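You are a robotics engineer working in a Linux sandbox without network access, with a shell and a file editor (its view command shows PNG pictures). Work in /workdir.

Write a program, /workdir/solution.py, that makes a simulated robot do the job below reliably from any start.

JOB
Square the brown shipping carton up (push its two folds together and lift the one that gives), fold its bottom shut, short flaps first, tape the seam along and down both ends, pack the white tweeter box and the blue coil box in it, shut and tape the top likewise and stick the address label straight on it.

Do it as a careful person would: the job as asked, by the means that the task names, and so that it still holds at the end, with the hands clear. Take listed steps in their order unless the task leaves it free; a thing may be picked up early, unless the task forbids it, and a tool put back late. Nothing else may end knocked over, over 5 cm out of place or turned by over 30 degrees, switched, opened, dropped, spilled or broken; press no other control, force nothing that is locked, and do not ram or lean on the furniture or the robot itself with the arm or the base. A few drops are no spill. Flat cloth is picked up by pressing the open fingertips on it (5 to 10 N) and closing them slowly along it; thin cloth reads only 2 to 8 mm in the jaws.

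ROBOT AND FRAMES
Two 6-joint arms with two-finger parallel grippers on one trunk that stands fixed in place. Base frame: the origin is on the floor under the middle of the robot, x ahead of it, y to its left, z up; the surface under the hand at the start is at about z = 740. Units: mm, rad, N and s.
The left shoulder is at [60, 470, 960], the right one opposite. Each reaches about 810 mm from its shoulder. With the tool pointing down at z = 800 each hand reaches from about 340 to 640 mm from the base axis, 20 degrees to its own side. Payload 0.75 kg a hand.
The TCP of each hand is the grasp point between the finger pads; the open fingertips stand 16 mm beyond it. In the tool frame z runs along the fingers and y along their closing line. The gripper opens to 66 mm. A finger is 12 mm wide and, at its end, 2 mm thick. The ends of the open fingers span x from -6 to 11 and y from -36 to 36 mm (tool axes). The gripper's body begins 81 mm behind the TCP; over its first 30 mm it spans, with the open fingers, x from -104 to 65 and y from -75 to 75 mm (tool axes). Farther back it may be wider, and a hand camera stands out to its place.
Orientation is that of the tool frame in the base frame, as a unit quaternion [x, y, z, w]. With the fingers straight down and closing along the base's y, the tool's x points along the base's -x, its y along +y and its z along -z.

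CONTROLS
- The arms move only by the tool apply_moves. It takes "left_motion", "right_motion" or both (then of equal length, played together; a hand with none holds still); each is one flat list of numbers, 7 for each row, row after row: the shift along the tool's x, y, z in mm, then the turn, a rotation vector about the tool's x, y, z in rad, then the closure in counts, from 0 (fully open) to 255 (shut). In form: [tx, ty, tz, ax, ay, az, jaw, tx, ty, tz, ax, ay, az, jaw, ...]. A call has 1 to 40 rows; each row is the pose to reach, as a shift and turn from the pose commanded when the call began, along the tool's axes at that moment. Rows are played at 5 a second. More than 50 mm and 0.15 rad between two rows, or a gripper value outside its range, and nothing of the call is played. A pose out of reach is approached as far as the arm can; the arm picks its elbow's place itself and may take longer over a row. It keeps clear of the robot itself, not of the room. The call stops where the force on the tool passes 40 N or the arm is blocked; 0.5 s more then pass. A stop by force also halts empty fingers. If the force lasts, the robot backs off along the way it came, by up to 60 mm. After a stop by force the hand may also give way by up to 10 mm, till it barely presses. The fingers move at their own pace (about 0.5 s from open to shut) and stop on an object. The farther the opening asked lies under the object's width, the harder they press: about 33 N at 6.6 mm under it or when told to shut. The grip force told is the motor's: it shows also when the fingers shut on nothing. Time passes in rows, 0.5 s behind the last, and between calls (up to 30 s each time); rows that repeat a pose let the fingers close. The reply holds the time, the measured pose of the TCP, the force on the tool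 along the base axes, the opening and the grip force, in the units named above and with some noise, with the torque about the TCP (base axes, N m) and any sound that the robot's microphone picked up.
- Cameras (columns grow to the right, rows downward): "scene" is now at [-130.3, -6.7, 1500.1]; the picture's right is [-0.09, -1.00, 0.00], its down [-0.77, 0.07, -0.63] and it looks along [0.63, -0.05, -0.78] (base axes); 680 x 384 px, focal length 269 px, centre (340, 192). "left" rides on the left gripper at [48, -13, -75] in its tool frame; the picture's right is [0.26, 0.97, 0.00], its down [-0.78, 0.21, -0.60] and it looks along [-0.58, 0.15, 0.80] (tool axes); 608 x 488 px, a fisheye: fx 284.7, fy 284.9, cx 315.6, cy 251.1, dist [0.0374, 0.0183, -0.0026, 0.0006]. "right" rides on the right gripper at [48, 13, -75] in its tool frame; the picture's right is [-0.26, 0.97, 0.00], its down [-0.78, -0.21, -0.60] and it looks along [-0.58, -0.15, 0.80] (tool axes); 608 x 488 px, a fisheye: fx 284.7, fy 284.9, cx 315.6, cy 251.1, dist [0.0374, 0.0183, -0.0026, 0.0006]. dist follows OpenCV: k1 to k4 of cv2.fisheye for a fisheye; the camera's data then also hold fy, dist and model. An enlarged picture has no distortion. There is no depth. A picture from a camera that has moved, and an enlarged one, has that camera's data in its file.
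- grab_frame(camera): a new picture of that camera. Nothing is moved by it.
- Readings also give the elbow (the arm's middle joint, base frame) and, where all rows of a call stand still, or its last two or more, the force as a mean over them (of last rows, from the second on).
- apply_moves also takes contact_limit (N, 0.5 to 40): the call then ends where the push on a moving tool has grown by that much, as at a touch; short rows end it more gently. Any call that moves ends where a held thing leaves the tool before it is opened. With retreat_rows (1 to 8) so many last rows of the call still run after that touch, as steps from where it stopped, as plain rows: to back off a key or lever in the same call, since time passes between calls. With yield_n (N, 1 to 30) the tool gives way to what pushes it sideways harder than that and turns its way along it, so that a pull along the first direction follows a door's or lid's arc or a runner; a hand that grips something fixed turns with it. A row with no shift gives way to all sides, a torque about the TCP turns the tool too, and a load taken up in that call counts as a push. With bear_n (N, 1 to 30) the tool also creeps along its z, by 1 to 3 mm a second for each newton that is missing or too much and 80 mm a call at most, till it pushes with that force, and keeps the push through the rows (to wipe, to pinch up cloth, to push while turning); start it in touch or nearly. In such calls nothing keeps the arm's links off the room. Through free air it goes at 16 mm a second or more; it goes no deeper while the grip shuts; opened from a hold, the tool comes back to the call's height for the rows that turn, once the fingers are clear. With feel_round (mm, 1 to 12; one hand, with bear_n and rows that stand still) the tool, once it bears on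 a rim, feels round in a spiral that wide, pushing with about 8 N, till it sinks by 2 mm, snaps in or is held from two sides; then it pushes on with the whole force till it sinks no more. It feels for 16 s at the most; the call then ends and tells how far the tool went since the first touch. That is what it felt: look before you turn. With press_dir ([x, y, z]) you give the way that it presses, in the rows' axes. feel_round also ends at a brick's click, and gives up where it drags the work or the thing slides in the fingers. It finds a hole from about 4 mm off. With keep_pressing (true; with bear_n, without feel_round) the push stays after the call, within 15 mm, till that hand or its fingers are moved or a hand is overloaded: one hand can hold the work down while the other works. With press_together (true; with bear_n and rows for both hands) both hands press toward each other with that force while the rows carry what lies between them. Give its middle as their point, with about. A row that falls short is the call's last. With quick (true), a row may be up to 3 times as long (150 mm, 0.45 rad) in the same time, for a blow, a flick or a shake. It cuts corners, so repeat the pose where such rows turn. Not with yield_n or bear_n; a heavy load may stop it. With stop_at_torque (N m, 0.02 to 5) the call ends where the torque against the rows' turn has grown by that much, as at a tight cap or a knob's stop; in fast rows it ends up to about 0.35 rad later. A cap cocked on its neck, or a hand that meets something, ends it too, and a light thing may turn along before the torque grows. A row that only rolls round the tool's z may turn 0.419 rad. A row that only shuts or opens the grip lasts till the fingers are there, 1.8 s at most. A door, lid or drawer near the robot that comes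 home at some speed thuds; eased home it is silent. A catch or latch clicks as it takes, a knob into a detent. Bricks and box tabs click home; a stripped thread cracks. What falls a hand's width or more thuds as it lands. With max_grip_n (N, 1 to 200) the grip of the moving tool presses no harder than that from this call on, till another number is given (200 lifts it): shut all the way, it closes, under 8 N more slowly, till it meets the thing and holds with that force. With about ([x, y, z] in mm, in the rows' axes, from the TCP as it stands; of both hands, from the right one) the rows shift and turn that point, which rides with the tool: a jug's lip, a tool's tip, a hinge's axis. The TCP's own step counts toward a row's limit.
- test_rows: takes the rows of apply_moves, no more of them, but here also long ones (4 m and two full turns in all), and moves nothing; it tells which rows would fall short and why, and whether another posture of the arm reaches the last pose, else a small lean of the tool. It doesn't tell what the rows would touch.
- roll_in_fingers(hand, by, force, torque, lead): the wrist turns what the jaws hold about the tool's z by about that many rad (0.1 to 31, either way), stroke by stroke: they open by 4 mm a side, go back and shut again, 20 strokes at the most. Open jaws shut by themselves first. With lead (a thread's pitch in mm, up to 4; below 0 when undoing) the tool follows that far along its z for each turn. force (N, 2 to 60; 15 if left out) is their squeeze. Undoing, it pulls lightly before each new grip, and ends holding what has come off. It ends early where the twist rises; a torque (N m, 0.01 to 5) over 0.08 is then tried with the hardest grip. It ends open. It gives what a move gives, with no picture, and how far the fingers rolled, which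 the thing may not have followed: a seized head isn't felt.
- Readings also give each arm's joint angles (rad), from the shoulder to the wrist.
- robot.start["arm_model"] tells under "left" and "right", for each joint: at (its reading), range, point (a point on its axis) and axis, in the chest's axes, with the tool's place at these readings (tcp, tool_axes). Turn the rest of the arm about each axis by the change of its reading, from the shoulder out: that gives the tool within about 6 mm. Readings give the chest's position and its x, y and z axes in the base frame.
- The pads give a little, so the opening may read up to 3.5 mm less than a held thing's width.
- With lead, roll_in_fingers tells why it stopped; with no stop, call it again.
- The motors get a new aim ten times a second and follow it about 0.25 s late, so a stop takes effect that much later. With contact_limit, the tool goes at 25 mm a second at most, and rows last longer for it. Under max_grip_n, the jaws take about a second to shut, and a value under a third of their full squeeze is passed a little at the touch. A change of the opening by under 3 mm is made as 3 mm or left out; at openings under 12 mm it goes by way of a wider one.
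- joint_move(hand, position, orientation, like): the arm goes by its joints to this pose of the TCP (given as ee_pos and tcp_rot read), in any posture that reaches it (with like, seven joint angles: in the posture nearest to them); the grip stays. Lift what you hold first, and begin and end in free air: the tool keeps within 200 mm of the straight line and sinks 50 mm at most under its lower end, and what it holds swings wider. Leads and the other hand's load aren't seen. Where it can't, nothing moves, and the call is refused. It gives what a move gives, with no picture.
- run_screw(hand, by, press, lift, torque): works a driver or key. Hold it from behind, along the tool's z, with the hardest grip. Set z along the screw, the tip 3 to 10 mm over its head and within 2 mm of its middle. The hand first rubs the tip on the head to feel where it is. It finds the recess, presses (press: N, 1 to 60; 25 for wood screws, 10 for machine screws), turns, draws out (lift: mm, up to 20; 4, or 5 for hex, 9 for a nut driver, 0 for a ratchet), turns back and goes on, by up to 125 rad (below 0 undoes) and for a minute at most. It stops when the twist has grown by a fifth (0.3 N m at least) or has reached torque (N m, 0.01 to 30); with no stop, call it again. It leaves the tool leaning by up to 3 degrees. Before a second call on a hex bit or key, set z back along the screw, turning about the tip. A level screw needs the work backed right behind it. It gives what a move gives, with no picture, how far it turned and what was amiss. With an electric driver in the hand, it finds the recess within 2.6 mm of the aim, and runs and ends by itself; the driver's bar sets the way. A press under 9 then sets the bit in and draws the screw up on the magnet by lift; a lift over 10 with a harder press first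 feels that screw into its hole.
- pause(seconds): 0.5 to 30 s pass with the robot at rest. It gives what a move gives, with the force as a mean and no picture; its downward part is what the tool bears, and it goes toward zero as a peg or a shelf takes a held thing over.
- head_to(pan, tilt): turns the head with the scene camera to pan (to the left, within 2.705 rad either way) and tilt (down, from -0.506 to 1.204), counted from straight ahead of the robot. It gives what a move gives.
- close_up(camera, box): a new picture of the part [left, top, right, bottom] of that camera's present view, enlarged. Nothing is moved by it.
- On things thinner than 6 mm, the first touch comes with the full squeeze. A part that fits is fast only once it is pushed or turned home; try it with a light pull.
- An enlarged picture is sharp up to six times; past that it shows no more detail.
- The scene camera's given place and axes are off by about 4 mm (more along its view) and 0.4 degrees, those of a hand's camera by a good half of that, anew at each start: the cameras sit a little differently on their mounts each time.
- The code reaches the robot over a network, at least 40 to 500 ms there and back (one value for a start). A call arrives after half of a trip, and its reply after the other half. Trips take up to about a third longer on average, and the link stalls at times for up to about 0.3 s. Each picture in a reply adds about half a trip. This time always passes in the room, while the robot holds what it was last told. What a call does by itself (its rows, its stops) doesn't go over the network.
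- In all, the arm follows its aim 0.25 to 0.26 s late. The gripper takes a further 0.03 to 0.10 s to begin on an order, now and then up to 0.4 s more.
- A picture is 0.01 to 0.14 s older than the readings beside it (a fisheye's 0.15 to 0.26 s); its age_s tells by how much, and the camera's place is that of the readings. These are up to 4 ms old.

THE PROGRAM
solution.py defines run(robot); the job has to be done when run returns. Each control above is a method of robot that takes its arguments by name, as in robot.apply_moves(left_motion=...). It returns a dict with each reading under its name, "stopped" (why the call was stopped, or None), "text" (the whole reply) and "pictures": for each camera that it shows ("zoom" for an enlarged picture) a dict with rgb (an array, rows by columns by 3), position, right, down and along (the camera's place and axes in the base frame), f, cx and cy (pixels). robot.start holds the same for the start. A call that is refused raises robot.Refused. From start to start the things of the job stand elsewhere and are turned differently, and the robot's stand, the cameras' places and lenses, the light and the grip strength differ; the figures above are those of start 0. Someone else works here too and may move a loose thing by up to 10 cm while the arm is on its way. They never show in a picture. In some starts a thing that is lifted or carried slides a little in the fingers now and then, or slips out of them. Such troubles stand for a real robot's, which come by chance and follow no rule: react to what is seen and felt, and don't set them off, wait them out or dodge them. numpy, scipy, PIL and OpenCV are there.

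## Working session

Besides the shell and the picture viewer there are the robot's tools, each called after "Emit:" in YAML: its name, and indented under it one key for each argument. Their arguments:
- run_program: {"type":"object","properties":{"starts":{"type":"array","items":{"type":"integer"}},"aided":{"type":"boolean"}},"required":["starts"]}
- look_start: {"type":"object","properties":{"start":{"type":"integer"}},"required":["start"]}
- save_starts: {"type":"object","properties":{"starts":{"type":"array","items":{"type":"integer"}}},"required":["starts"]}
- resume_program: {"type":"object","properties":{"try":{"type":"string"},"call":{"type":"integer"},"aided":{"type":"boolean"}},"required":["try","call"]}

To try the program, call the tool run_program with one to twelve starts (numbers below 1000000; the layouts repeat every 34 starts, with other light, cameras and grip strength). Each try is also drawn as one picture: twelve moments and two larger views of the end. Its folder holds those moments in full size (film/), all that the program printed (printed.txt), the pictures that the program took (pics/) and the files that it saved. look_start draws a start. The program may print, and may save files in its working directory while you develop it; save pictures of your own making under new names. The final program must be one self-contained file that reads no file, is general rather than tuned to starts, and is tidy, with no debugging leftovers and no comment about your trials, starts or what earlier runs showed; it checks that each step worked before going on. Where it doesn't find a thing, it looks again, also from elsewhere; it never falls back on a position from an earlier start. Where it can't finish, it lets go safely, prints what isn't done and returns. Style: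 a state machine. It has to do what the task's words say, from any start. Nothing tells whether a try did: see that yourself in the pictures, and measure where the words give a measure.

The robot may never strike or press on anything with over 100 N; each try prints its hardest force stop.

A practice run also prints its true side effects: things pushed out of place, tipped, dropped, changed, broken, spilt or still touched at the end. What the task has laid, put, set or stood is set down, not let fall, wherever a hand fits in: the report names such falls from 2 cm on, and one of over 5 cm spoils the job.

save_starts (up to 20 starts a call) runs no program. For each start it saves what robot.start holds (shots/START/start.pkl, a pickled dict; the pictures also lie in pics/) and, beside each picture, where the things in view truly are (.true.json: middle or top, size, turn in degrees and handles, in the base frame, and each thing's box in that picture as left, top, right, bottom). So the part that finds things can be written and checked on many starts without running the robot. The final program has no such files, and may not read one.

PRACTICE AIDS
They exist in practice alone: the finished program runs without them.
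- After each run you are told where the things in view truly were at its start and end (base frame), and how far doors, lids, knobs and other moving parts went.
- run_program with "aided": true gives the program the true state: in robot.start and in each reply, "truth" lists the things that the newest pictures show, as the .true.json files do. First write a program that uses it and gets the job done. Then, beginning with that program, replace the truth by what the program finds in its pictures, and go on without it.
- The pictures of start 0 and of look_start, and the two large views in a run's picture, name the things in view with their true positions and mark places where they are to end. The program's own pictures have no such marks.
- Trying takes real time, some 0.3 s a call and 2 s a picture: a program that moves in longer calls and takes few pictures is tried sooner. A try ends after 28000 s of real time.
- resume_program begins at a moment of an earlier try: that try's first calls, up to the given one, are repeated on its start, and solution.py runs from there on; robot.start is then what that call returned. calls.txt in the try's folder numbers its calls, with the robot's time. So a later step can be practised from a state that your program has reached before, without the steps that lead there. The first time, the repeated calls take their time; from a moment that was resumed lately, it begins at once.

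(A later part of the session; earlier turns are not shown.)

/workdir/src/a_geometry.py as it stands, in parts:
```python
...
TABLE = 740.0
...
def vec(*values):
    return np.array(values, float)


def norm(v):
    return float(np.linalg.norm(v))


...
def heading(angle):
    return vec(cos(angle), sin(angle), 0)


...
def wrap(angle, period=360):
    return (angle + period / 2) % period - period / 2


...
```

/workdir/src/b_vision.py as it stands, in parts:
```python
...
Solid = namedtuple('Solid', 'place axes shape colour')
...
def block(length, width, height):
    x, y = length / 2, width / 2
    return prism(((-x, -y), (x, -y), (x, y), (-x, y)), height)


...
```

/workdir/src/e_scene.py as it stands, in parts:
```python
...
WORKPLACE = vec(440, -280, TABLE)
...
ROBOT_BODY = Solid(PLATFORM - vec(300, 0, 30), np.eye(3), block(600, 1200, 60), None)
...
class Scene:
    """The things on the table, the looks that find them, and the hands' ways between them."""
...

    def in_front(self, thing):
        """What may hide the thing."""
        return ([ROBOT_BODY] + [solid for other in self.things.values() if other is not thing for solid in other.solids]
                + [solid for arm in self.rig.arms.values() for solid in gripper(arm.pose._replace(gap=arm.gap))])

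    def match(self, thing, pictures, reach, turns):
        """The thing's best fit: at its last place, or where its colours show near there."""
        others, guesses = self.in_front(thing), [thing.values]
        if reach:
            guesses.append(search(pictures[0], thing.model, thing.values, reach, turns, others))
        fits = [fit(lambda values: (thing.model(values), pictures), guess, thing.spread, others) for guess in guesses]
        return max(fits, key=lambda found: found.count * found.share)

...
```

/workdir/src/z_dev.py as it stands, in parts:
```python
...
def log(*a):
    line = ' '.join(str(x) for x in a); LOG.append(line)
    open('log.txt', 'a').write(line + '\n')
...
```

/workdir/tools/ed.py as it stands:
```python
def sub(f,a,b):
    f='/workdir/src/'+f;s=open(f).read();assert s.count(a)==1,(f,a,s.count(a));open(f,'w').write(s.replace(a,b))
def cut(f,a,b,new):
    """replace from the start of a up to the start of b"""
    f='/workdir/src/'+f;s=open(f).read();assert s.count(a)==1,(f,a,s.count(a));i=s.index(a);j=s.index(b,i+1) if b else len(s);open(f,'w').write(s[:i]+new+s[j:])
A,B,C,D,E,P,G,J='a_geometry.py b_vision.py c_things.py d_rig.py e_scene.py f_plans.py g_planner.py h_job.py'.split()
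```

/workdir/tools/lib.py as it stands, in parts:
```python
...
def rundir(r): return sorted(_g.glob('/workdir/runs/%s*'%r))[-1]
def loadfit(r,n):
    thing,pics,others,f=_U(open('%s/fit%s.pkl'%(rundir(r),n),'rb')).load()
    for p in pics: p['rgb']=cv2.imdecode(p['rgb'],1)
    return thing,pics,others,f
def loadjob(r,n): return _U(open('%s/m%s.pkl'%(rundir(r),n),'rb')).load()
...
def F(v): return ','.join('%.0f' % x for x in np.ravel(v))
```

View /workdir/scratch/m.png

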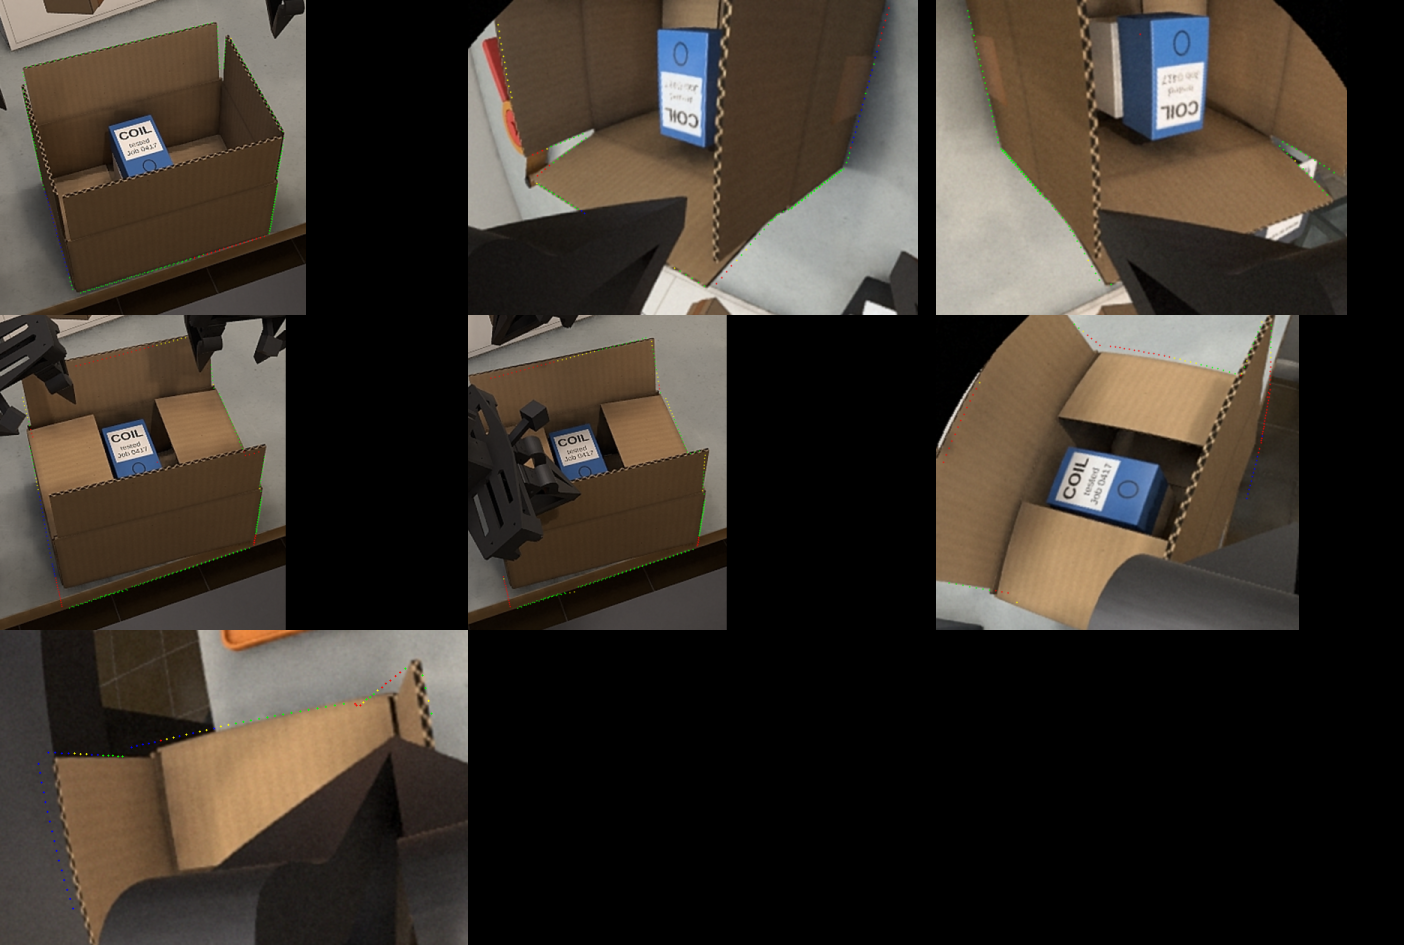

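```bash
cd /workdir; cat src/b_vision.py; cat tools/lib.py
```

```text
# ---------------------------------------------------------------- pictures

def project(picture, points):
    d = np.atleast_2d(points) - picture['position']
    x, y, z = d @ picture['right'], d @ picture['down'], d @ picture['along']
    if picture.get('model') == 'fisheye':
        r = np.hypot(x, y) + 1e-9
        t = np.arctan2(r, z)
        z = r / (t * np.polyval([*picture['dist'][::-1], 1], t * t))
    return np.stack([picture['cx'] + picture['f'] * x / z, picture['cy'] + picture.get('fy', picture['f']) * y / z], -1)


def rays(picture, pixels):
    x = (pixels[:, 0] - picture['cx']) / picture['f']
    y = (pixels[:, 1] - picture['cy']) / picture.get('fy', picture['f'])
    z = np.ones(len(x))
    if picture.get('model') == 'fisheye':
        t = r = np.hypot(x, y) + 1e-9
        for _ in range(10):
            t = r / np.polyval([*picture['dist'][::-1], 1], t * t)
        z = r / np.tan(t)
    d = np.outer(x, picture['right']) + np.outer(y, picture['down']) + np.outer(z, picture['along'])
    return d / np.linalg.norm(d, axis=1, keepdims=True)


def colours(picture):
    """For each colour of the job, how surely each pixel has it; the grey table is the reference."""
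    maps = picture['maps']
    if not maps:
        image = cv2.GaussianBlur(picture['rgb'].astype(np.float32), (0, 0), 0.8)
        r, g, b = np.moveaxis(np.log(image + 4), 2, 0)
        warm, green, light = r - b, g - (r + b) / 2, image.max(2)
        grey = (np.abs(warm) < 0.22) & (np.abs(green) < 0.1) & (light > 90)
        plain = [np.median(m[grey]) for m in (warm, green, light)] if grey.mean() > 0.02 else (0.03, 0.02, 170)
        warm, green, light = warm - plain[0], green - plain[1], light / plain[2]
        lit, red = ramp(light, 0.16, 0.26), ramp(-green, 0.13, 0.23)
        neutral = 1 - ramp(np.abs(warm - 0.08), 0.2, 0.4)
        maps.update(card=ramp(warm, 0.17, 0.33) * lit * (1 - red), orange=ramp(warm, 0.62, 0.85) * lit * (1 - red),
                    red=red * ramp(warm, 0.2, 0.4) * lit, blue=ramp(-warm, 0.3, 0.55) * lit,
                    white=neutral * ramp(light, 0.45, 0.65), bright=neutral * ramp(light, 1.05, 1.2),
                    dark=(1 - ramp(light, 0.35, 0.55)) * (1 - ramp(np.abs(warm), 0.25, 0.45)),
                    warm=warm, light=np.log(light + 0.05))
        for name in maps:
            maps[name] = maps[name].astype(np.float16)
    return maps


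def sample(picture, colour, pixels):
    """A colour map's values at these pixels."""
    values = colours(picture)[colour].astype(np.float32)
    return map_coordinates(values, [pixels[..., 1] - 0.5, pixels[..., 0] - 0.5], order=1, mode='nearest')


def inside(picture, pixels, rim=0):
    height, width = picture['rgb'].shape[:2]
    return ((pixels > rim) & (pixels < vec(width, height) - rim)).all(-1)


# ---------------------------------------------------------------- solid models

Shape = namedtuple('Shape', 'corners normals depths edges faces')
Solid = namedtuple('Solid', 'place axes shape colour')


@functools.lru_cache(None)
def prism(outline, height):
    """A convex outline (anticlockwise) in the xy plane, given a height about that plane."""
    flat, n = np.array(outline, float), len(outline)
    corners = np.vstack([np.c_[flat, np.full(n, z)] for z in (-height / 2, height / 2)])
    normals = np.array([unit(np.cross(corners[(i + 1) % n] - corners[i], Z)) for i in range(n)] + [-Z, Z])
    edges, faces = [], []
    for i in range(n):
        j = (i + 1) % n
        edges += [(i, j), (n + i, n + j), (j, n + j)]
        faces += [(i, n), (i, n + 1), (i, j)]
    return Shape(corners, normals, (corners @ normals.T).max(0), np.array(edges), np.array(faces))


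def block(length, width, height):
    x, y = length / 2, width / 2
    return prism(((-x, -y), (x, -y), (x, y), (-x, y)), height)


def drum(radius, height):
    return prism(tuple((radius * cos(a), radius * sin(a)) for a in range(0, 360, 15)), height)


def corners(solid):
    return solid.place + solid.shape.corners @ solid.axes.T


def first_hit(solids, eye, directions):
    """For each ray, the number of the nearest solid on it (-1 for none) and its distance."""
    nearest, distance = np.full(len(directions), -1), np.full(len(directions), np.inf)
    for i, solid in enumerate(solids):
        normals = solid.shape.normals @ solid.axes.T
        slope = directions @ normals.T + 1e-12
        t = (solid.shape.depths - normals @ (eye - solid.place)) / slope
        enter, leave = np.where(slope < 0, t, -np.inf).max(1), np.where(slope > 0, t, np.inf).min(1)
        hit = (0 < enter) & (enter < leave) & (enter < distance)
        nearest[hit], distance[hit] = i, enter[hit]
    return nearest, distance


def clearance(points, solids):
    """How far the points keep off the solids, at least."""
    return min([(((points - s.place) @ s.axes) @ s.shape.normals.T - s.shape.depths).max(1).min() for s in solids], default=np.inf)


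def skeleton(solids):
    """Points along the solids' edges."""
    ends = np.vstack([corners(solid)[solid.shape.edges] for solid in solids])
    return np.vstack([ends[:, 0] + (ends[:, 1] - ends[:, 0]) * share for share in np.arange(0, 1, 0.125)])


def carried(solids, owners, points):
    """Points given in their owners' axes, in the base frame."""
    places, axes = np.array([s.place for s in solids]), np.array([s.axes for s in solids])
    return places[owners] + np.einsum('nij,nj->ni', axes[owners], points)


Outline = namedtuple('Outline', 'owners points pixels normals colours behind')
ALIKE = {'card': ('card', 'orange'), 'orange': ('card', 'orange'), 'white': ('white', 'bright')}


def outline(picture, solids, others=(), spacing=8.0):
    """Points on the solids' visible contours where the colour should change, with outward normals."""
    eye, owners, points, tangents = picture['position'], [], [], []
    for i, solid in enumerate(solids):
        shape = solid.shape
        facing = shape.normals @ ((eye - solid.place) @ solid.axes) > shape.depths
        contour = facing[shape.faces[:, 0]] != facing[shape.faces[:, 1]]
        for a, b in shape.corners[shape.edges[contour & (solid.colour not in (None, 'dark'))]]:
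            n = int(norm(b - a) / spacing)
            owners += [i] * n
            points += [a + (b - a) * (k + 1) / (n + 1) for k in range(n)]
            tangents += [solid.axes @ unit(b - a)] * n
    owners, points = np.array(owners), np.array(points)
    places = carried(solids, owners, points)
    pixels = project(picture, places)
    along = project(picture, places + np.array(tangents)) - pixels
    normals = along[:, ::-1] * vec(1, -1) / (np.linalg.norm(along, axis=1, keepdims=True) + 1e-9)
    middles = np.array([corners(s).mean(0) for s in solids])[owners]
    normals *= -np.sign(((project(picture, places + (middles - places) * 0.01) - pixels) * normals).sum(1))[:, None]
    solids = [*solids, *others]
    names = np.array([str(s.colour) for s in solids] + ['table'])
    distance = np.linalg.norm(places - eye, axis=1)
    keep = inside(picture, pixels, 6) & ((places - eye) @ picture['along'] > 0.45 * distance)
    owners, points, pixels, normals, distance = (a[keep] for a in (owners, points, pixels, normals, distance))
    hit, depth = first_hit(solids, eye, rays(picture, pixels - normals * 0.3))
    keep = (names[hit] == names[owners]) & (depth > distance - 15)
    for out in (1.5, 4):
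        hit, depth = first_hit(solids, eye, rays(picture, pixels + normals * out))
        alike = [other in ALIKE.get(own, (own,)) for own, other in zip(names[owners], names[hit])]
        keep &= ~np.array(alike, bool) & (depth > distance - 4)
    return Outline(owners[keep], points[keep], pixels[keep], normals[keep], names[owners][keep], names[hit][keep])


def edges_near(picture, line, reach, width=4):
    """How far out from each contour point its colour ends, whether it does, and whether an arm hides it."""
    offsets = np.arange(-reach - width, reach + width + 1)
    pixels = line.pixels[:, None] + line.normals[:, None] * offsets[:, None]
    profile = np.zeros(pixels.shape[:2])
    for colour in set(line.colours):
        profile[line.colours == colour] = sample(picture, colour, pixels[line.colours == colour])
    side = np.linspace(0.5, 1, width)
    windows = functools.partial(np.lib.stride_tricks.sliding_window_view, window_shape=2 * width + 1, axis=1)
    drop = windows(profile) @ np.r_[side, 0, -side[::-1]] / side.sum()
    hidden = windows(sample(picture, 'dark', pixels))[:, :, width + 2:].mean(2) > 0.5
    hidden &= (line.behind != 'dark')[:, None]
    best = np.argmax(drop * ~hidden - 0.25 * np.abs(offsets[width:-width]) / reach, 1)
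    rows = np.arange(len(best))
    near = pixels[rows[:, None], best[:, None] + width + np.arange(-3, 4)] - 0.5
    rgb = np.stack([map_coordinates(picture['rgb'][..., k], [near[..., 1], near[..., 0]], float, 1, 'nearest')
                    for k in range(3)], -1)
    rgb -= rgb[:, -1:]
    covered = np.clip((rgb * rgb[:, :1]).sum(2) / ((rgb[:, :1] ** 2).sum(2) + 1e-6), 0, 1).sum(1)
    good = (drop[rows, best] > 0.45) & ~hidden[rows, best] & (0 < best) & (best < 2 * reach)
    return best - reach + np.clip(covered - 3.5, -1.5, 1.5), good, hidden[:, reach]


Fit = namedtuple('Fit', 'values share count')


def fit(model, guess, spread, others=(), reaches=(14, 8, 5, 4)):
    """Adjusts values till the contours of model(values) = (solids, pictures) lie on the pictures' edges."""
    guess, spread = np.array(guess, float), np.array(spread, float)
    values = guess.copy()
    for reach in reaches:
        solids, pictures = model(values)
        found, visible = [], 0
        for i, picture in enumerate(pictures):
            line = outline(picture, solids, others)
            if len(line.owners):
                offset, good, hidden = edges_near(picture, line, reach)
                visible += (good | ~hidden).sum()
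                targets = line.pixels + line.normals * offset[:, None]
                found.append((i, line.owners[good], line.points[good], line.normals[good], targets[good]))

        def misses(trial):
            solids, pictures = model(trial)
            return np.concatenate([((project(pictures[i], carried(solids, owners, points)) - targets) * normals).sum(1)
                                   for i, owners, points, normals, targets in found] + [[]])

        miss = misses(values)
        if len(miss) < 8:
            return Fit(values, 0.0, 0)
        slopes = np.stack([(misses(values + step * 0.01) - miss) / 0.01 for step in np.diag(spread)], 1)
        change = np.zeros(len(values))
        for scale in (reach / 2, reach / 3, max(1, reach / 5), max(0.8, reach / 8)):
            weight = 0.25 / (1 + ((miss + slopes @ change) / scale) ** 2) ** 2
            change = -np.linalg.solve(slopes.T @ (slopes * weight[:, None]) + np.eye(len(values)),
                                      slopes.T @ (weight * miss) + (values - guess) / spread)
        values = values + change * spread
    count = int((np.abs(miss + slopes @ change) < 3).sum())
    return Fit(values, count / visible, count)


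def from_above(picture, colour, middle, half, cell):
    """A colour map as seen on the level plane through `middle`; rows run along x, columns along y."""
    line = np.arange(-half, half + 1) * cell
    grid = middle + np.stack(np.meshgrid(line, line, [0.0], indexing='ij'), -1).reshape(-1, 3)
    pixels = project(picture, grid)
    return (sample(picture, colour, pixels) * inside(picture, pixels)).reshape(len(line), -1).astype(np.float32)


def search(picture, model, guess, reach, turns, others=()):
    """The values, but for x, y and yaw as guessed, at which the model best matches the picture's colours."""
    eye, points = picture['position'], np.vstack([corners(s) for s in model(guess) if s.colour])
    middle = at(guess, points[:, 2].mean())
    size = np.linalg.norm(points - middle, axis=1).max() * 1.3
    cell = np.clip(size / 40, 2.5, 6)
    half, extra = int(size / cell) + 6, int(reach / cell)
    names = sorted({s.colour for s in model(guess) if s.colour})

    def drawing(solids, half):
        """The solids as seen on the plane: the number of each cell's colour, 255 for any other."""
        drawn = np.zeros((2 * half + 1,) * 2, np.uint8)
        for solid in sorted(solids, key=lambda s: -norm(s.place - eye)):
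            d = corners(solid) - eye
            if d[:, 2].max() < -20:
                cells = ((eye + d * ((middle[2] - eye[2]) / d[:, 2:]) - middle)[:, 1::-1] / cell + half) * 16
                cv2.fillConvexPoly(drawn, cv2.convexHull(cells.astype(np.int32)),
                                   names.index(solid.colour) + 1 if solid.colour in names else 255, shift=4)
        return drawn

    covered = drawing([s for s in others if corners(s)[:, 2].max() > points[:, 2].min() + 8], half + extra) > 0
    maps = [np.where(covered, np.float32(0.4), from_above(picture, name, middle, half + extra, cell)) for name in names]
    best = (-np.inf, None)
    for yaw in guess[2] + np.array(turns, float):
        drawn, score = drawing(model([*guess[:2], yaw, *guess[3:]]), half), 0
        for k, values in enumerate(maps):
            own = (drawn == k + 1).astype(np.float32)
            ring = cv2.dilate(own, np.ones((9, 9))) * (drawn != k + 1) * (drawn != 255)
            score = score + cv2.matchTemplate(values, own / max(own.sum(), 1) - ring / max(ring.sum(), 1), cv2.TM_CCORR)
        i, j = np.unravel_index(np.argmax(score), score.shape)
        if score[i, j] > best[0]:
            best = score[i, j], vec(guess[0] + (i - extra) * cell, guess[1] + (j - extra) * cell, yaw, *guess[3:])
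    return best[1]
"""dev helper: from lib import * gives the program's names plus drawing aids"""
import glob as _g,pickle,json,time,sys,os
for _f in sorted(_g.glob('/workdir/src/[a-y]_*.py')): exec(compile(open(_f).read(),_f,'exec'),globals())
np.set_printoptions(precision=1,suppress=True,linewidth=200)
def loadpic(f):
    c=json.load(open(f.replace('.png','.json')))
    for k in ('position','right','down','along'): c[k]=np.array(c[k])
    c['rgb']=cv2.imread(f)[:,:,::-1].copy();c['maps']={};return c
def draw(pic,solids,col=(0,255,0),im=None):
    if im is None: im=np.ascontiguousarray(pic['rgb'][:,:,::-1]).copy()
    for p in outline(pic,solids,(),3).pixels: im[int(p[1]),int(p[0])]=col
    return im
def wire(pic,solids,col=(0,255,0),im=None):
    if im is None: im=np.ascontiguousarray(pic['rgb'][:,:,::-1]).copy()
    for s in solids:
        c=corners(s)
        for a,b in s.shape.edges:
            P=project(pic,np.linspace(c[a],c[b],6))
            if np.abs(P).max()<5000: cv2.polylines(im,[(P*16-8).astype(np.int32)],False,col,1,cv2.LINE_AA,4)
    return im
def mont(ims,cols,scale=1,out='/workdir/scratch/m.png'):
    H=max(i.shape[0] for i in ims);W=max(i.shape[1] for i in ims);rows=-(-len(ims)//cols);M=np.zeros((rows*H,cols*W,3),np.uint8)
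    for k,i in enumerate(ims): M[k//cols*H:k//cols*H+i.shape[0],k%cols*W:k%cols*W+i.shape[1]]=i
    cv2.imwrite(out,cv2.resize(M,None,fx=scale,fy=scale,interpolation=cv2.INTER_AREA))
def truth_of(s):
    T={}
    for c in ('scene','left','right'):
        for t in json.load(open(f'/workdir/shots/{s}/pics/000_{c}.true.json'))['things']: T[t['name'].replace('brown shipping carton','C').strip()]=t
    return T
def hits(pic,solids,others=(),reach=4,k=2,crop=True,pad=25):
    """contour points: green = edge found within 2px, red = not, blue = hidden"""
    L=outline(pic,solids,others,5);off,good,hid=edges_near(pic,L,reach)
    im=cv2.resize(np.ascontiguousarray(pic['rgb'][:,:,::-1]),None,fx=k,fy=k,interpolation=cv2.INTER_CUBIC)
    for p,n,o,g,h in zip(L.pixels,L.normals,off,good,hid):
        cv2.circle(im,tuple((p*k).astype(int)),1,(0,255,0) if g and abs(o)<2 else (0,255,255) if g else (255,0,0) if h else (0,0,255),-1)
    if crop and len(L.pixels):
        a=np.maximum(L.pixels.min(0)-pad,0).astype(int)*k;b=(L.pixels.max(0)+pad).astype(int)*k;im=im[a[1]:b[1],a[0]:b[0]]
    return im
def truevals(T):
    V={}
    for k,nm in ((CARTON,'C'),(PARTS_TRAY,'orange parts tray'),('white','white tweeter box'),('blue','blue coil box'),(TAPE_GUN,'red tape gun'),(FEEDER,'address label')):
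        if nm in T:
            c=vec(*T[nm]['centre']);y=T[nm]['yaw']
            if k==CARTON: c=c+75*heading(y)
            if k==TAPE_GUN: c=vec(*T[nm]['handles'][0])
            if k==FEEDER: y+=90
            V[k]=vec(c[0],c[1],y)
    return V
def models(): return {CARTON:flat_carton,PARTS_TRAY:tray,'white':functools.partial(box,'white'),'blue':functools.partial(box,'blue'),TAPE_GUN:lying_gun,FEEDER:feeder}
def fitin(im,W,H):
    s=min(W/im.shape[1],H/im.shape[0]);return cv2.resize(im,None,fx=s,fy=s,interpolation=cv2.INTER_AREA)
import types as _t
class _U(pickle.Unpickler):
    def persistent_load(s,k): return None if k=='ROBOT' else globals()[k]
def rundir(r): return sorted(_g.glob('/workdir/runs/%s*'%r))[-1]
def loadfit(r,n):
    thing,pics,others,f=_U(open('%s/fit%s.pkl'%(rundir(r),n),'rb')).load()
    for p in pics: p['rgb']=cv2.imdecode(p['rgb'],1)
    return thing,pics,others,f
def loadjob(r,n): return _U(open('%s/m%s.pkl'%(rundir(r),n),'rb')).load()
def why(hand,poses):
    """what limits a path"""
    worst=(1e9,)
    for i,(a,b) in enumerate(zip(poses,poses[1:])):
        for p in filled([a,b]):
            q,w,pts=inverse(hand,p),wrist(hand,p),hull(p)
            c={**{'q%dlo'%(k+1):np.degrees(q-LOWEST)[k] for k in range(6)},**{'q%dhi'%(k+1):np.degrees(HIGHEST-q)[k] for k in range(6)},'rad':(np.hypot(w[0],w[1])-175)/3,'plat':(np.maximum(pts[:,0]-PLATFORM[0],pts[:,2]-PLATFORM[2]).min()-5)/3}
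            k=min(c,key=c.get);worst=min(worst,(c[k],k,i))
    return '%3.0f %s@%d'%worst
LAY=pickle.load(open('/workdir/scratch/layouts.pkl','rb'))
def scene_of(n,away=True):
    V,edges=LAY[n];sc=Scene(None);sc.things.update({k:Thing(m,V[k]) for k,m in models().items()});sc.front,sc.left,sc.back=edges;pl=Planner(sc)
    if away:
        t=sc.things[PARTS_TRAY].values.copy();d=pl.tray_away(t)-t
        for k in (PARTS_TRAY,*BOXES): sc.things[k].values=sc.things[k].values+d
    return sc,pl
def F(v): return ','.join('%.0f' % x for x in np.ravel(v))
```

```bash
cd /workdir; for s in 6; do echo "=== $s"; awk '/STATE fold_short2 610/{p=1} p' runs/108_start$s/log.txt | cut -c1-170 | grep -v "^  m " | head -60; done; echo; awk '/STATE hold_flaps2/{p=1} p' runs/108_start31/log.txt | cut -c1-170 | head -30
```

```text
=== 6
STATE fold_short2 610 t=1325
  see 611 carton 384,-194,-112,90,90,90,3,-30 0.92/77 bb=90 bt=-16 bw=90 fb=90 lb=90 lt=84 lw=90 rb=90 rt=88 rw=90 C 316,-163,792 y68 t90
  see 612 carton 385,-194,-112,90,90,90,6,-29 0.87/55 bb=90 bt=-16 bw=90 fb=90 lb=90 lt=84 lw=90 rb=90 rt=88 rw=90 C 316,-163,792 y68 t90
  see 617 carton 383,-195,-112,90,92,89,2,-20 0.92/303 bb=90 bt=-16 bw=90 fb=90 lb=90 lt=84 lw=90 rb=90 rt=88 rw=90 C 316,-163,792 y68 t90
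  adv 627 21.0 r 343,-298,824 lag -0,-4,-1 F-15,-14,5 l 429,-86,824 lag 4,4,-1 F-12,18,3
  see 630 carton 349,-185,-94,90,90,89,2,-19 0.90/128 bb=90 bt=-16 bw=90 fb=90 lb=90 lt=84 lw=90 rb=90 rt=88 rw=90 C 275,-179,793 y87 t90
  see 631 carton 348,-184,-94,90,90,89,2,-20 0.91/132 bb=90 bt=-16 bw=90 fb=90 lb=90 lt=84 lw=90 rb=90 rt=88 rw=90 C 275,-179,793 y87 t90
  see 636 carton 348,-185,-94,90,90,88,2,-20 0.89/279 bb=90 bt=-16 bw=90 fb=90 lb=90 lt=84 lw=90 rb=90 rt=88 rw=90 C 275,-179,793 y87 t90
  ! 642 stopped in row 3 (right hand): the held thing left the tool; the commanded pose is now the measured one
STATE fold_long2 645 t=1386
  see 646 carton 346,-180,-95,90,90,90,2,-19 0.80/110 bb=90 bt=-16 bw=90 fb=90 lb=90 lt=88 lw=90 rb=90 rt=92 rw=90 C 273,-174,793 y86 t90
  see 651 carton 346,-180,-95,90,90,90,0,-20 0.76/183 bb=90 bt=-16 bw=90 fb=90 lb=90 lt=88 lw=90 rb=90 rt=92 rw=90 C 273,-174,793 y86 t90
  adv 661 15.0 l 328,-135,847 lag 2,-4,17 F-4,6,14
  adv 663 6.0 r 375,-119,845 lag 0,1,7 F-3,-6,20
STATE hold_flaps2 664 t=1421
  see 667 carton 330,-180,-91,85,90,90,41,51 0.72/96 bb=90 bt=53 bw=91 fb=90 ft=52 lb=90 lt=88 lw=89 rb=90 rt=92 rw=89 C 271,-175,792 y86 t90
  see 668 carton 330,-180,-91,85,90,81,38,50 0.72/96 bb=90 bt=53 bw=91 fb=90 ft=52 lb=90 lt=88 lw=89 rb=90 rt=92 rw=89 C 271,-175,792 y86 t90
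  see 671 carton 330,-181,-91,84,90,75,38,53 0.49/111 bb=90 bt=53 bw=91 fb=90 ft=52 lb=90 lt=88 lw=89 rb=90 rt=92 rw=89 C 271,-175,792 y86 t90
  see 673 carton 330,-180,-91,85,90,78,38,51 0.67/105 ft=52 rt=92 rw=89 C 271,-175,792 y86 t90
  see 676 carton 333,-181,-89,85,92,80,40,58 0.50/109 bb=90 bt=53 bw=91 fb=90 ft=52 lb=90 lt=88 lw=89 rb=90 rt=92 rw=89 C 271,-175,792 y86 t90
  see 678 carton 330,-180,-91,85,90,78,38,52 0.67/107 ft=52 rt=92 rw=89 C 271,-175,792 y86 t90
  see 681 carton 330,-181,-91,84,90,74,38,53 0.49/115 bb=90 bt=53 bw=91 fb=90 ft=52 lb=90 lt=88 lw=89 rb=90 rt=92 rw=89 C 271,-175,792 y86 t90
  see 683 carton 330,-180,-91,85,90,78,38,52 0.68/107 ft=52 rt=92 rw=89 C 271,-175,792 y86 t90
  see 686 carton 330,-181,-91,84,90,75,37,54 0.50/115 bb=90 bt=53 bw=91 fb=90 ft=52 lb=90 lt=88 lw=89 rb=90 rt=92 rw=89 C 271,-175,792 y86 t90
  see 688 carton 330,-180,-91,85,90,78,38,52 0.68/106 ft=52 rt=92 rw=89 C 271,-175,792 y86 t90
STATE hold_flaps2 688 t=0
  see 689 carton 330,-180,-91,85,90,78,41,52 0.69/109 ft=52 rt=92 rw=89 C 271,-175,792 y86 t90
  see 690 carton 330,-180,-91,85,90,78,39,52 0.68/108 ft=52 rt=92 rw=89 C 271,-175,792 y86 t90
  see 693 carton 330,-181,-91,84,90,74,38,53 0.49/113 bb=90 bt=53 bw=91 fb=90 ft=52 lb=90 lt=88 lw=89 rb=90 rt=92 rw=89 C 271,-175,792 y86 t90
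  see 695 carton 330,-180,-91,85,90,78,38,52 0.68/106 ft=52 rt=92 rw=89 C 271,-175,792 y86 t90
  see 698 carton 333,-181,-89,85,92,80,40,57 0.50/110 bb=90 bt=53 bw=91 fb=90 ft=52 lb=90 lt=88 lw=89 rb=90 rt=92 rw=89 C 271,-175,792 y86 t90
  see 700 carton 330,-180,-91,85,90,78,38,51 0.67/105 ft=52 rt=92 rw=89 C 271,-175,792 y86 t90
  see 703 carton 330,-181,-91,84,90,74,38,53 0.48/111 bb=90 bt=53 bw=91 fb=90 ft=52 lb=90 lt=88 lw=89 rb=90 rt=92 rw=89 C 271,-175,792 y86 t90
  see 705 carton 330,-180,-91,85,90,78,38,52 0.68/106 ft=52 rt=92 rw=89 C 271,-175,792 y86 t90
  see 708 carton 330,-181,-91,84,90,74,38,54 0.47/110 bb=90 bt=53 bw=91 fb=90 ft=52 lb=90 lt=88 lw=89 rb=90 rt=92 rw=89 C 271,-175,792 y86 t90
  see 710 carton 330,-180,-91,85,90,78,38,52 0.68/106 ft=52 rt=92 rw=89 C 271,-175,792 y86 t90
STATE hold_flaps2 710 t=0
  see 711 carton 330,-180,-91,85,90,78,41,52 0.69/109 ft=52 rt=92 rw=89 C 271,-175,792 y86 t90
  see 712 carton 330,-180,-91,85,90,78,38,52 0.68/107 ft=52 rt=92 rw=89 C 271,-175,792 y86 t90
  see 715 carton 330,-181,-91,84,90,74,38,53 0.48/111 bb=90 bt=53 bw=91 fb=90 ft=52 lb=90 lt=88 lw=89 rb=90 rt=92 rw=89 C 271,-175,792 y86 t90
  see 717 carton 330,-180,-91,85,90,78,38,52 0.68/106 ft=52 rt=92 rw=89 C 271,-175,792 y86 t90
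  see 720 carton 330,-181,-91,84,90,75,37,54 0.50/116 bb=90 bt=53 bw=91 fb=90 ft=52 lb=90 lt=88 lw=89 rb=90 rt=92 rw=89 C 271,-175,792 y86 t90
  see 722 carton 330,-180,-91,85,90,78,38,52 0.68/107 ft=52 rt=92 rw=89 C 271,-175,792 y86 t90
  see 725 carton 330,-181,-91,84,90,75,38,54 0.50/113 bb=90 bt=53 bw=91 fb=90 ft=52 lb=90 lt=88 lw=89 rb=90 rt=92 rw=89 C 271,-175,792 y86 t90
  see 727 carton 330,-180,-91,85,90,78,38,52 0.68/107 ft=52 rt=92 rw=89 C 271,-175,792 y86 t90
  see 730 carton 330,-180,-91,84,90,74,38,53 0.49/112 bb=90 bt=53 bw=91 fb=90 ft=52 lb=90 lt=88 lw=89 rb=90 rt=92 rw=89 C 271,-175,792 y86 t90
  see 732 carton 330,-180,-91,85,90,78,38,52 0.67/105 ft=52 rt=92 rw=89 C 271,-175,792 y86 t90
STATE tidy_up2 732 t=0
  see 733 tray 374,108,-274 0.94/60 
  see 736 tray 374,108,-274 0.88/97 
  adv 747 12 l 379,198,744 lag -2,-0,4 F-12,9,14
  see 755 tray 406,14,-275 1.00/59 

STATE hold_flaps2 707 t=1696
  m 709 r 302,-740,1041 lag 2,-0,-3 g0 F1,1,-8
  see 710 carton 333,-179,-90,84,90,90,41,53 0.72/93 bb=90 bt=53 bw=90 fb=90 ft=52 lb=90 lt=92 lw=90 rb=90 rt=95 rw=90 C 272,-173,793 y85 t90 I 349,-181,748
  see 711 carton 333,-179,-90,83,90,82,38,54 0.72/93 bb=90 bt=53 bw=90 fb=90 ft=52 lb=90 lt=92 lw=90 rb=90 rt=95 rw=90 C 272,-173,793 y85 t90 I 349,-181,748
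  m 712 l 333,-102,920 lag -0,-1,0 g60 F10,-17,-3
  see 714 carton 333,-180,-90,82,90,77,37,57 0.46/106 bb=90 bt=53 bw=90 fb=90 ft=52 lt=92 lw=90 rb=90 rt=95 rw=90 C 272,-173,793 y85 t90 I 349,-181,748
  m 715 l 240,230,1025 lag -0,0,1 g60 F7,-10,2
  see 716 carton 333,-179,-90,83,90,80,37,54 0.68/100 ft=52 rt=95 rw=90 C 272,-173,793 y85 t90 I 349,-181,748
  m 717 l 332,-100,918 lag -1,1,-1 g60 F-9,15,0
  see 719 carton 333,-180,-90,82,90,77,37,57 0.45/103 bb=90 bt=53 bw=90 fb=90 ft=52 lt=92 lw=90 rb=90 rt=95 rw=90 C 272,-173,793 y85 t90 I 349,-181,748
  m 720 l 240,230,1025 lag -0,0,1 g60 F6,-8,-0
  see 721 carton 333,-179,-90,83,90,80,37,54 0.68/100 ft=52 rt=95 rw=90 C 272,-173,793 y85 t90 I 349,-181,748
  m 722 l 337,-97,919 lag 3,4,0 g60 F-9,15,0
  see 724 carton 333,-180,-90,83,90,76,37,56 0.45/103 bb=90 bt=53 bw=90 fb=90 ft=52 lt=92 lw=90 rb=90 rt=95 rw=90 C 272,-173,793 y85 t90 I 349,-181,748
  m 725 l 240,231,1024 lag 0,1,0 g60 F9,-11,2
  see 726 carton 333,-179,-90,83,90,80,37,54 0.69/101 ft=52 rt=95 rw=90 C 272,-173,793 y85 t90 I 349,-181,748
  m 727 l 333,-101,918 lag -0,-0,-1 g60 F-9,13,1
  see 729 carton 333,-180,-90,82,90,76,37,57 0.46/105 bb=90 bt=53 bw=90 fb=90 ft=52 lt=92 lw=90 rb=90 rt=95 rw=90 C 272,-173,793 y85 t90 I 349,-181,748
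  m 730 l 239,232,1022 lag -1,2,-2 g60 F6,-10,-0
  see 731 carton 333,-179,-90,83,90,80,37,54 0.68/100 ft=52 rt=95 rw=90 C 272,-173,793 y85 t90 I 349,-181,748
STATE hold_flaps2 731 t=0
  see 732 carton 333,-179,-90,83,90,80,41,55 0.69/100 ft=52 rt=95 rw=90 C 272,-173,793 y85 t90 I 349,-181,748
  see 733 carton 333,-179,-90,83,90,80,38,55 0.69/101 ft=52 rt=95 rw=90 C 272,-173,793 y85 t90 I 349,-181,748
  m 734 l 333,-100,918 lag -1,1,-1 g60 F-8,14,0
  see 736 carton 333,-180,-90,82,90,76,37,57 0.45/104 bb=90 bt=53 bw=90 fb=90 ft=52 lt=92 lw=90 rb=90 rt=95 rw=90 C 272,-173,793 y85 t90 I 349,-181,748
  m 737 l 240,229,1023 lag 0,-1,-1 g60 F8,-10,4
  see 738 carton 333,-179,-90,83,90,80,37,54 0.68/100 ft=52 rt=95 rw=90 C 272,-173,793 y85 t90 I 349,-181,748
  m 739 l 332,-101,920 lag -1,0,1 g60 F-10,16,1
  see 741 carton 333,-180,-90,82,90,76,37,57 0.45/105 bb=90 bt=53 bw=90 fb=90 ft=52 lt=92 lw=90 rb=90 rt=95 rw=90 C 272,-173,793 y85 t90 I 349,-181,748
  m 742 l 242,228,1024 lag 2,-2,-0 g60 F8,-12,3
```

```bash
cd /workdir/tools; cat > refit.py <<'E'
"""refit.py RUN.. : redo the saved standing-carton fits with the present code; errors against the truth"""
from lib import *
import re, multiprocessing as mp
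def jobs(run):
    d=rundir(run); front=None; state=None
    for l in open(d+'/log.txt'):
        if l.startswith('STATE'):
            state=l.split()[1]
            if front is None and state!='survey': front=loadjob(run,l.split()[2]).scene.front
        m=re.match(r'  see (\d+) carton (\S+) (\S+) .* C (\S+) y(\S+) t90',l)
        if m and m[2].count(',')==7 and front: yield run,int(m[1]),state,front,vec(*map(float,m[4].split(','))),float(m[5])
def one(j):
    run,n,state,front,C,y=j
    thing,pics,others,f=loadfit(run,n)
    sc=Scene(None); sc.front=front
    extra=[sc.table_edge()] if hasattr(sc,'table_edge') else []
    sc.in_front=lambda t:list(others)+extra
    g=sc.match(thing,pics,110,range(-30,31,6))
    c=min((C+s*76.75*heading(y+90) for s in (1,-1)),key=lambda c:norm((c-f.values[:3])[:2]))
    e=lambda f:np.r_[(f.values[:3]-c)[:2],wrap(f.values[2]-y,180)]
    return run,n,state,len(pics),e(f),f.share,e(g),g.share,g.count
if __name__=='__main__':
    J=[j for r in sys.argv[1:] for j in list(jobs(r))[:60]]
    R=mp.Pool(2).map(one,J)
    for r in R:
        if max(norm(r[4][:2]),norm(r[6][:2]))>9 or min(r[5],r[7])<0.6: print(*r[:4],F(r[4]),'%.2f'%r[5],'->',F(r[6]),'%.2f/%d'%r[7:])
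    for k in (4,6): E=np.array([r[k] for r in R]); print(len(E),'mean',E.mean(0),'sd',E.std(0))
E
python3 - <<'E'
from ed import *
sub(E,'''    def in_front(self, thing):
        """What may hide the thing."""
        return ([ROBOT_BODY] + [solid''','''    def table_edge(self):
        """The strip where the table's front edge shows; it may be as brown as the card."""
        return Solid(vec(self.front - 21, WORKPLACE[1], TABLE - 1), np.eye(3), block(48, 1400, 1), 'card')

    def in_front(self, thing):
        """What may hide the thing, or be taken for it."""
        return ([ROBOT_BODY, self.table_edge()] + [solid''')
E
export OMP_NUM_THREADS=1; time python3 refit.py 108_start6 108_start31
```

```text
108_start6 519 pack2 1 -10,-1,1 0.73 -> -3,-4,-0 1.00/129
108_start6 596 fold_long2 1 -19,1,3 0.76 -> -5,-1,-1 1.00/66
108_start6 601 fold_long2 3 -19,-0,3 0.65 -> -3,-3,-0 0.87/124
108_start6 667 hold_flaps2 1 -17,1,3 0.72 -> -4,-1,-1 1.00/60
108_start6 668 hold_flaps2 1 -17,1,3 0.72 -> -5,-1,-0 0.98/63
108_start6 671 hold_flaps2 2 -17,-0,3 0.49 -> -4,-3,-1 0.87/140
108_start6 673 hold_flaps2 1 -17,1,3 0.67 -> -4,-2,-1 0.95/82
108_start6 676 hold_flaps2 2 -15,-1,5 0.50 -> -4,-2,-1 0.87/145
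108_start6 678 hold_flaps2 1 -17,1,3 0.67 -> -4,-2,-1 0.94/81
108_start6 681 hold_flaps2 2 -17,-0,3 0.49 -> -3,-1,-1 0.86/145
108_start6 683 hold_flaps2 1 -17,1,3 0.68 -> -4,-2,-1 0.92/80
108_start6 686 hold_flaps2 2 -17,-0,3 0.50 -> -4,-2,-1 0.87/144
108_start6 688 hold_flaps2 1 -17,1,3 0.68 -> -4,-2,-1 0.94/81
108_start6 689 hold_flaps2 1 -17,0,3 0.69 -> -4,-2,-1 0.98/83
108_start6 690 hold_flaps2 1 -17,1,3 0.68 -> -4,-2,-1 0.94/82
108_start6 693 hold_flaps2 2 -17,-0,3 0.49 -> -4,-2,-1 0.85/141
108_start6 695 hold_flaps2 1 -17,1,3 0.68 -> -4,-2,-1 0.94/81
108_start31 241 hold_flaps 1 -14,1,7 0.77 -> -2,-1,-0 0.89/82
108_start31 242 hold_flaps 1 -15,1,7 0.80 -> -13,1,7 0.81/76
108_start31 245 hold_flaps 2 -15,1,7 0.50 -> -14,0,7 0.47/87
108_start31 467 stand_up2 1 -11,6,-1 0.76 -> 1,-2,-0 1.00/147
108_start31 468 pack2 1 -11,6,-1 0.77 -> -2,-0,0 0.97/145
108_start31 572 fold_short2 1 -14,2,1 0.83 -> -0,-2,-1 0.95/106
108_start31 573 fold_short2 1 -14,2,1 0.87 -> -3,-1,-0 0.99/106
108_start31 578 fold_short2 3 -14,-0,1 0.59 -> -2,-1,-0 0.95/238
108_start31 586 fold_long2 1 -13,2,4 0.84 -> -12,0,6 0.85/55
108_start31 591 fold_long2 3 -13,1,4 0.73 -> -7,-0,2 0.91/136
108_start31 636 fold_long2 1 -15,1,8 0.76 -> -1,-1,0 0.99/79
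108_start31 641 fold_long2 3 -15,1,8 0.63 -> -2,-1,1 0.95/139
108_start31 710 hold_flaps2 1 -15,1,5 0.72 -> -1,-1,-1 0.98/63
108_start31 711 hold_flaps2 1 -15,1,5 0.72 -> -2,-1,0 0.96/66
108_start31 714 hold_flaps2 2 -15,-0,5 0.46 -> -0,-1,-1 0.87/135
120 mean [-5.4 -1.3  0.7] sd [6.5 2.  2.3]
120 mean [-2.4 -1.9 -0.1] sd [2.5 1.5 1.6]
real	0m20.071s
user	0m37.140s
sys	0m1.085s
```

```bash
cd /workdir/runs; for d in 106_start* 108_start*; do echo -n "$d: "; grep -E "^  see [0-9]+ carton [^ ]*,[^ ]*,[^ ]*,[^ ]*,[^ ]*,[^ ]*,[^ ]*,[^ ]* .* t90" $d/log.txt | grep -o " lw=[0-9]*" | uniq | tr -d '\n' | sed 's/lw=//g' | cut -c1-120; echo; done
```

```text
106_start1:  88 91 88

106_start11: 
106_start12: 
106_start14:  89 87 91 88 90 91 90

106_start15:  88 87 90 88 87 88

106_start19:  91 87 90 88 92

106_start2:  88 87 89

106_start24:  88 87 88 87

106_start25:  90 87 90 88 89 88

106_start31:  87 88

106_start5:  87 88

106_start6: 
108_start10:  90 88 89

108_start11:  88 89

108_start12:  88 91 89 90

108_start14:  89 87 90 91 90

108_start15:  88 89 90

108_start16:  88 89 88 89

108_start17:  88 89 90

108_start18:  88 87 88 90 91

108_start19:  90 87 88 89

108_start31:  88 87 90

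108_start6:  90 88 89 90 89

108_start7:  90 88 87 88 89 90
```

```bash
cd /workdir/runs; for p in 12:441 10:250 7:286; do s=${p%:*}; n=${p#*:}; echo "=== $s"; grep -E "^(STATE take_gun|STATE tape|  gun|  !)" 108_start$s/log.txt | cut -c1-150 | head -32; done
```

```text
=== 12
  ! 275 stopped in row 4 (right hand): the held thing left the tool; the commanded pose is now the measured one
STATE take_gun 316 t=708
STATE tape 325 t=730
  gun 327 0.59/52 in -18,-35,248 at 500,-573,889 lean 12 side 12 err 7,2,0
  gun 331 0.68/51 in -26,-41,248 at 358,-169,962 lean 23 side 1 err 3,4,1
  gun 334 0.84/57 in -25,-39,249 at 350,-161,950 lean 23 side -1 err 5,4,-0
  gun 338 0.59/49 in -22,-40,251 at 335,-326,918 lean 80 side -0 err 5,3,2
  gun 341 0.69/57 in -22,-38,248 at 339,-323,909 lean 81 side -1 err 6,3,2
STATE take_gun 432 t=960
STATE tape 441 t=982
  gun 443 0.58/51 in -24,-37,249 at 505,-573,889 lean 14 side 14 err 7,3,-1
  gun 447 0.78/60 in -35,-42,243 at 373,-144,967 lean 24 side 1 err 4,4,1
  gun 450 0.82/54 in -34,-41,243 at 361,-136,950 lean 22 side -0 err 4,4,1
  gun 454 0.65/56 in -23,-40,247 at 343,-298,919 lean 80 side -1 err 6,3,1
  gun 457 0.64/57 in -21,-38,245 at 353,-297,909 lean 80 side -1 err 7,2,1
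  ! 459 stopped in row 22 (right hand): the held thing left the tool; the commanded pose is now the measured one
STATE take_gun 477 t=1051
STATE take_gun 507 t=1096
STATE take_gun 532 t=1136
=== 10
  ! 199 stopped in row 4 (right hand): the held thing left the tool; the commanded pose is now the measured one
  ! 200 stopped in row 4 (right hand): the held thing left the tool; the commanded pose is now the measured one
STATE take_gun 241 t=587
STATE tape 250 t=609
  gun 252 0.63/57 in 42,-35,242 at 443,-594,885 lean 3 side -3 err 3,3,-0
  gun 256 0.67/53 in 40,-43,238 at 361,-148,966 lean 23 side -0 err 0,3,4
  gun 259 0.72/51 in 37,-42,240 at 364,-139,948 lean 22 side 0 err 1,2,3
  gun 263 0.63/50 in 49,-59,234 at 322,-306,903 lean 77 side -3 err 3,1,2
  gun 266 0.63/51 in 45,-57,234 at 339,-297,908 lean 81 side -0 err 3,1,1
  ! 268 stopped in row 34 (right hand): the held thing left the tool; the commanded pose is now the measured one
STATE take_gun 287 t=684
STATE take_gun 314 t=726
STATE take_gun 341 t=768
=== 7
  ! 229 stopped in row 3 (right hand): the held thing left the tool; the commanded pose is now the measured one
STATE take_gun 277 t=654
STATE tape 286 t=677
  gun 288 0.00/0 in 4,-37,242 at 478,-588,891 lean 10 side 10 err -65,-19,-49
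STATE take_gun 318 t=732
STATE tape 327 t=754
  gun 329 0.61/56 in -6,-40,244 at 489,-586,890 lean 10 side 10 err -2,-1,-0
  gun 333 0.68/52 in -12,-44,239 at 375,-144,968 lean 24 side -0 err 2,-1,3
  gun 336 0.71/42 in -3,-38,238 at 361,-132,953 lean 24 side -4 err 3,-1,3
  gun 340 0.54/45 in -2,-41,240 at 351,-300,916 lean 79 side 2 err 2,-2,2
  gun 343 0.60/49 in -3,-42,236 at 352,-298,906 lean 80 side -2 err -2,-1,3
STATE take_gun 425 t=990
STATE tape 434 t=1014
  gun 436 0.60/56 in -2,-38,248 at 486,-587,887 lean 10 side 10 err -4,-0,-0
  gun 440 0.77/57 in 1,-41,237 at 358,-147,972 lean 24 side -3 err -2,-0,4
  gun 443 0.72/50 in 5,-40,239 at 359,-139,948 lean 22 side -1 err -1,-0,4
  gun 447 0.61/54 in -10,-41,242 at 368,-303,921 lean 80 side 7 err -1,-2,1
  gun 450 0.58/45 in -15,-44,239 at 358,-302,904 lean 79 side 2 err -0,-2,2
STATE take_gun 476 t=1112
STATE tape 485 t=1134
  gun 487 0.60/56 in -15,-39,244 at 497,-584,892 lean 13 side 13 err -3,-1,-0
  gun 491 0.60/46 in 6,-49,236 at 343,-154,969 lean 22 side -4 err -0,-1,4
  gun 494 0.58/43 in 5,-50,239 at 364,-142,946 lean 22 side -0 err -0,0,4
  gun 498 0.61/48 in 10,-42,242 at 350,-303,927 lean 82 side -1 err -2,-1,3
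  gun 501 0.60/50 in 15,-42,244 at 351,-297,906 lean 81 side 1 err -0,-1,3
  ! 676 stopped in row 3 (right hand): the held thing left the tool; the commanded pose is now the measured one
STATE take_gun2 723 t=1637
STATE tape2 732 t=1660
  gun 734 0.58/53 in -18,-39,245 at 501,-582,892 lean 14 side 14 err -2,-1,0
  gun 738 0.70/56 in -18,-45,235 at 353,-178,897 lean 23 side -1 err -1,1,4
  gun 741 0.59/50 in -25,-49,234 at 359,-172,874 lean 21 side 2 err -0,1,4
  gun 745 0.74/62 in -21,-65,238 at 339,-330,829 lean 77 side 3 err 1,-2,1
```

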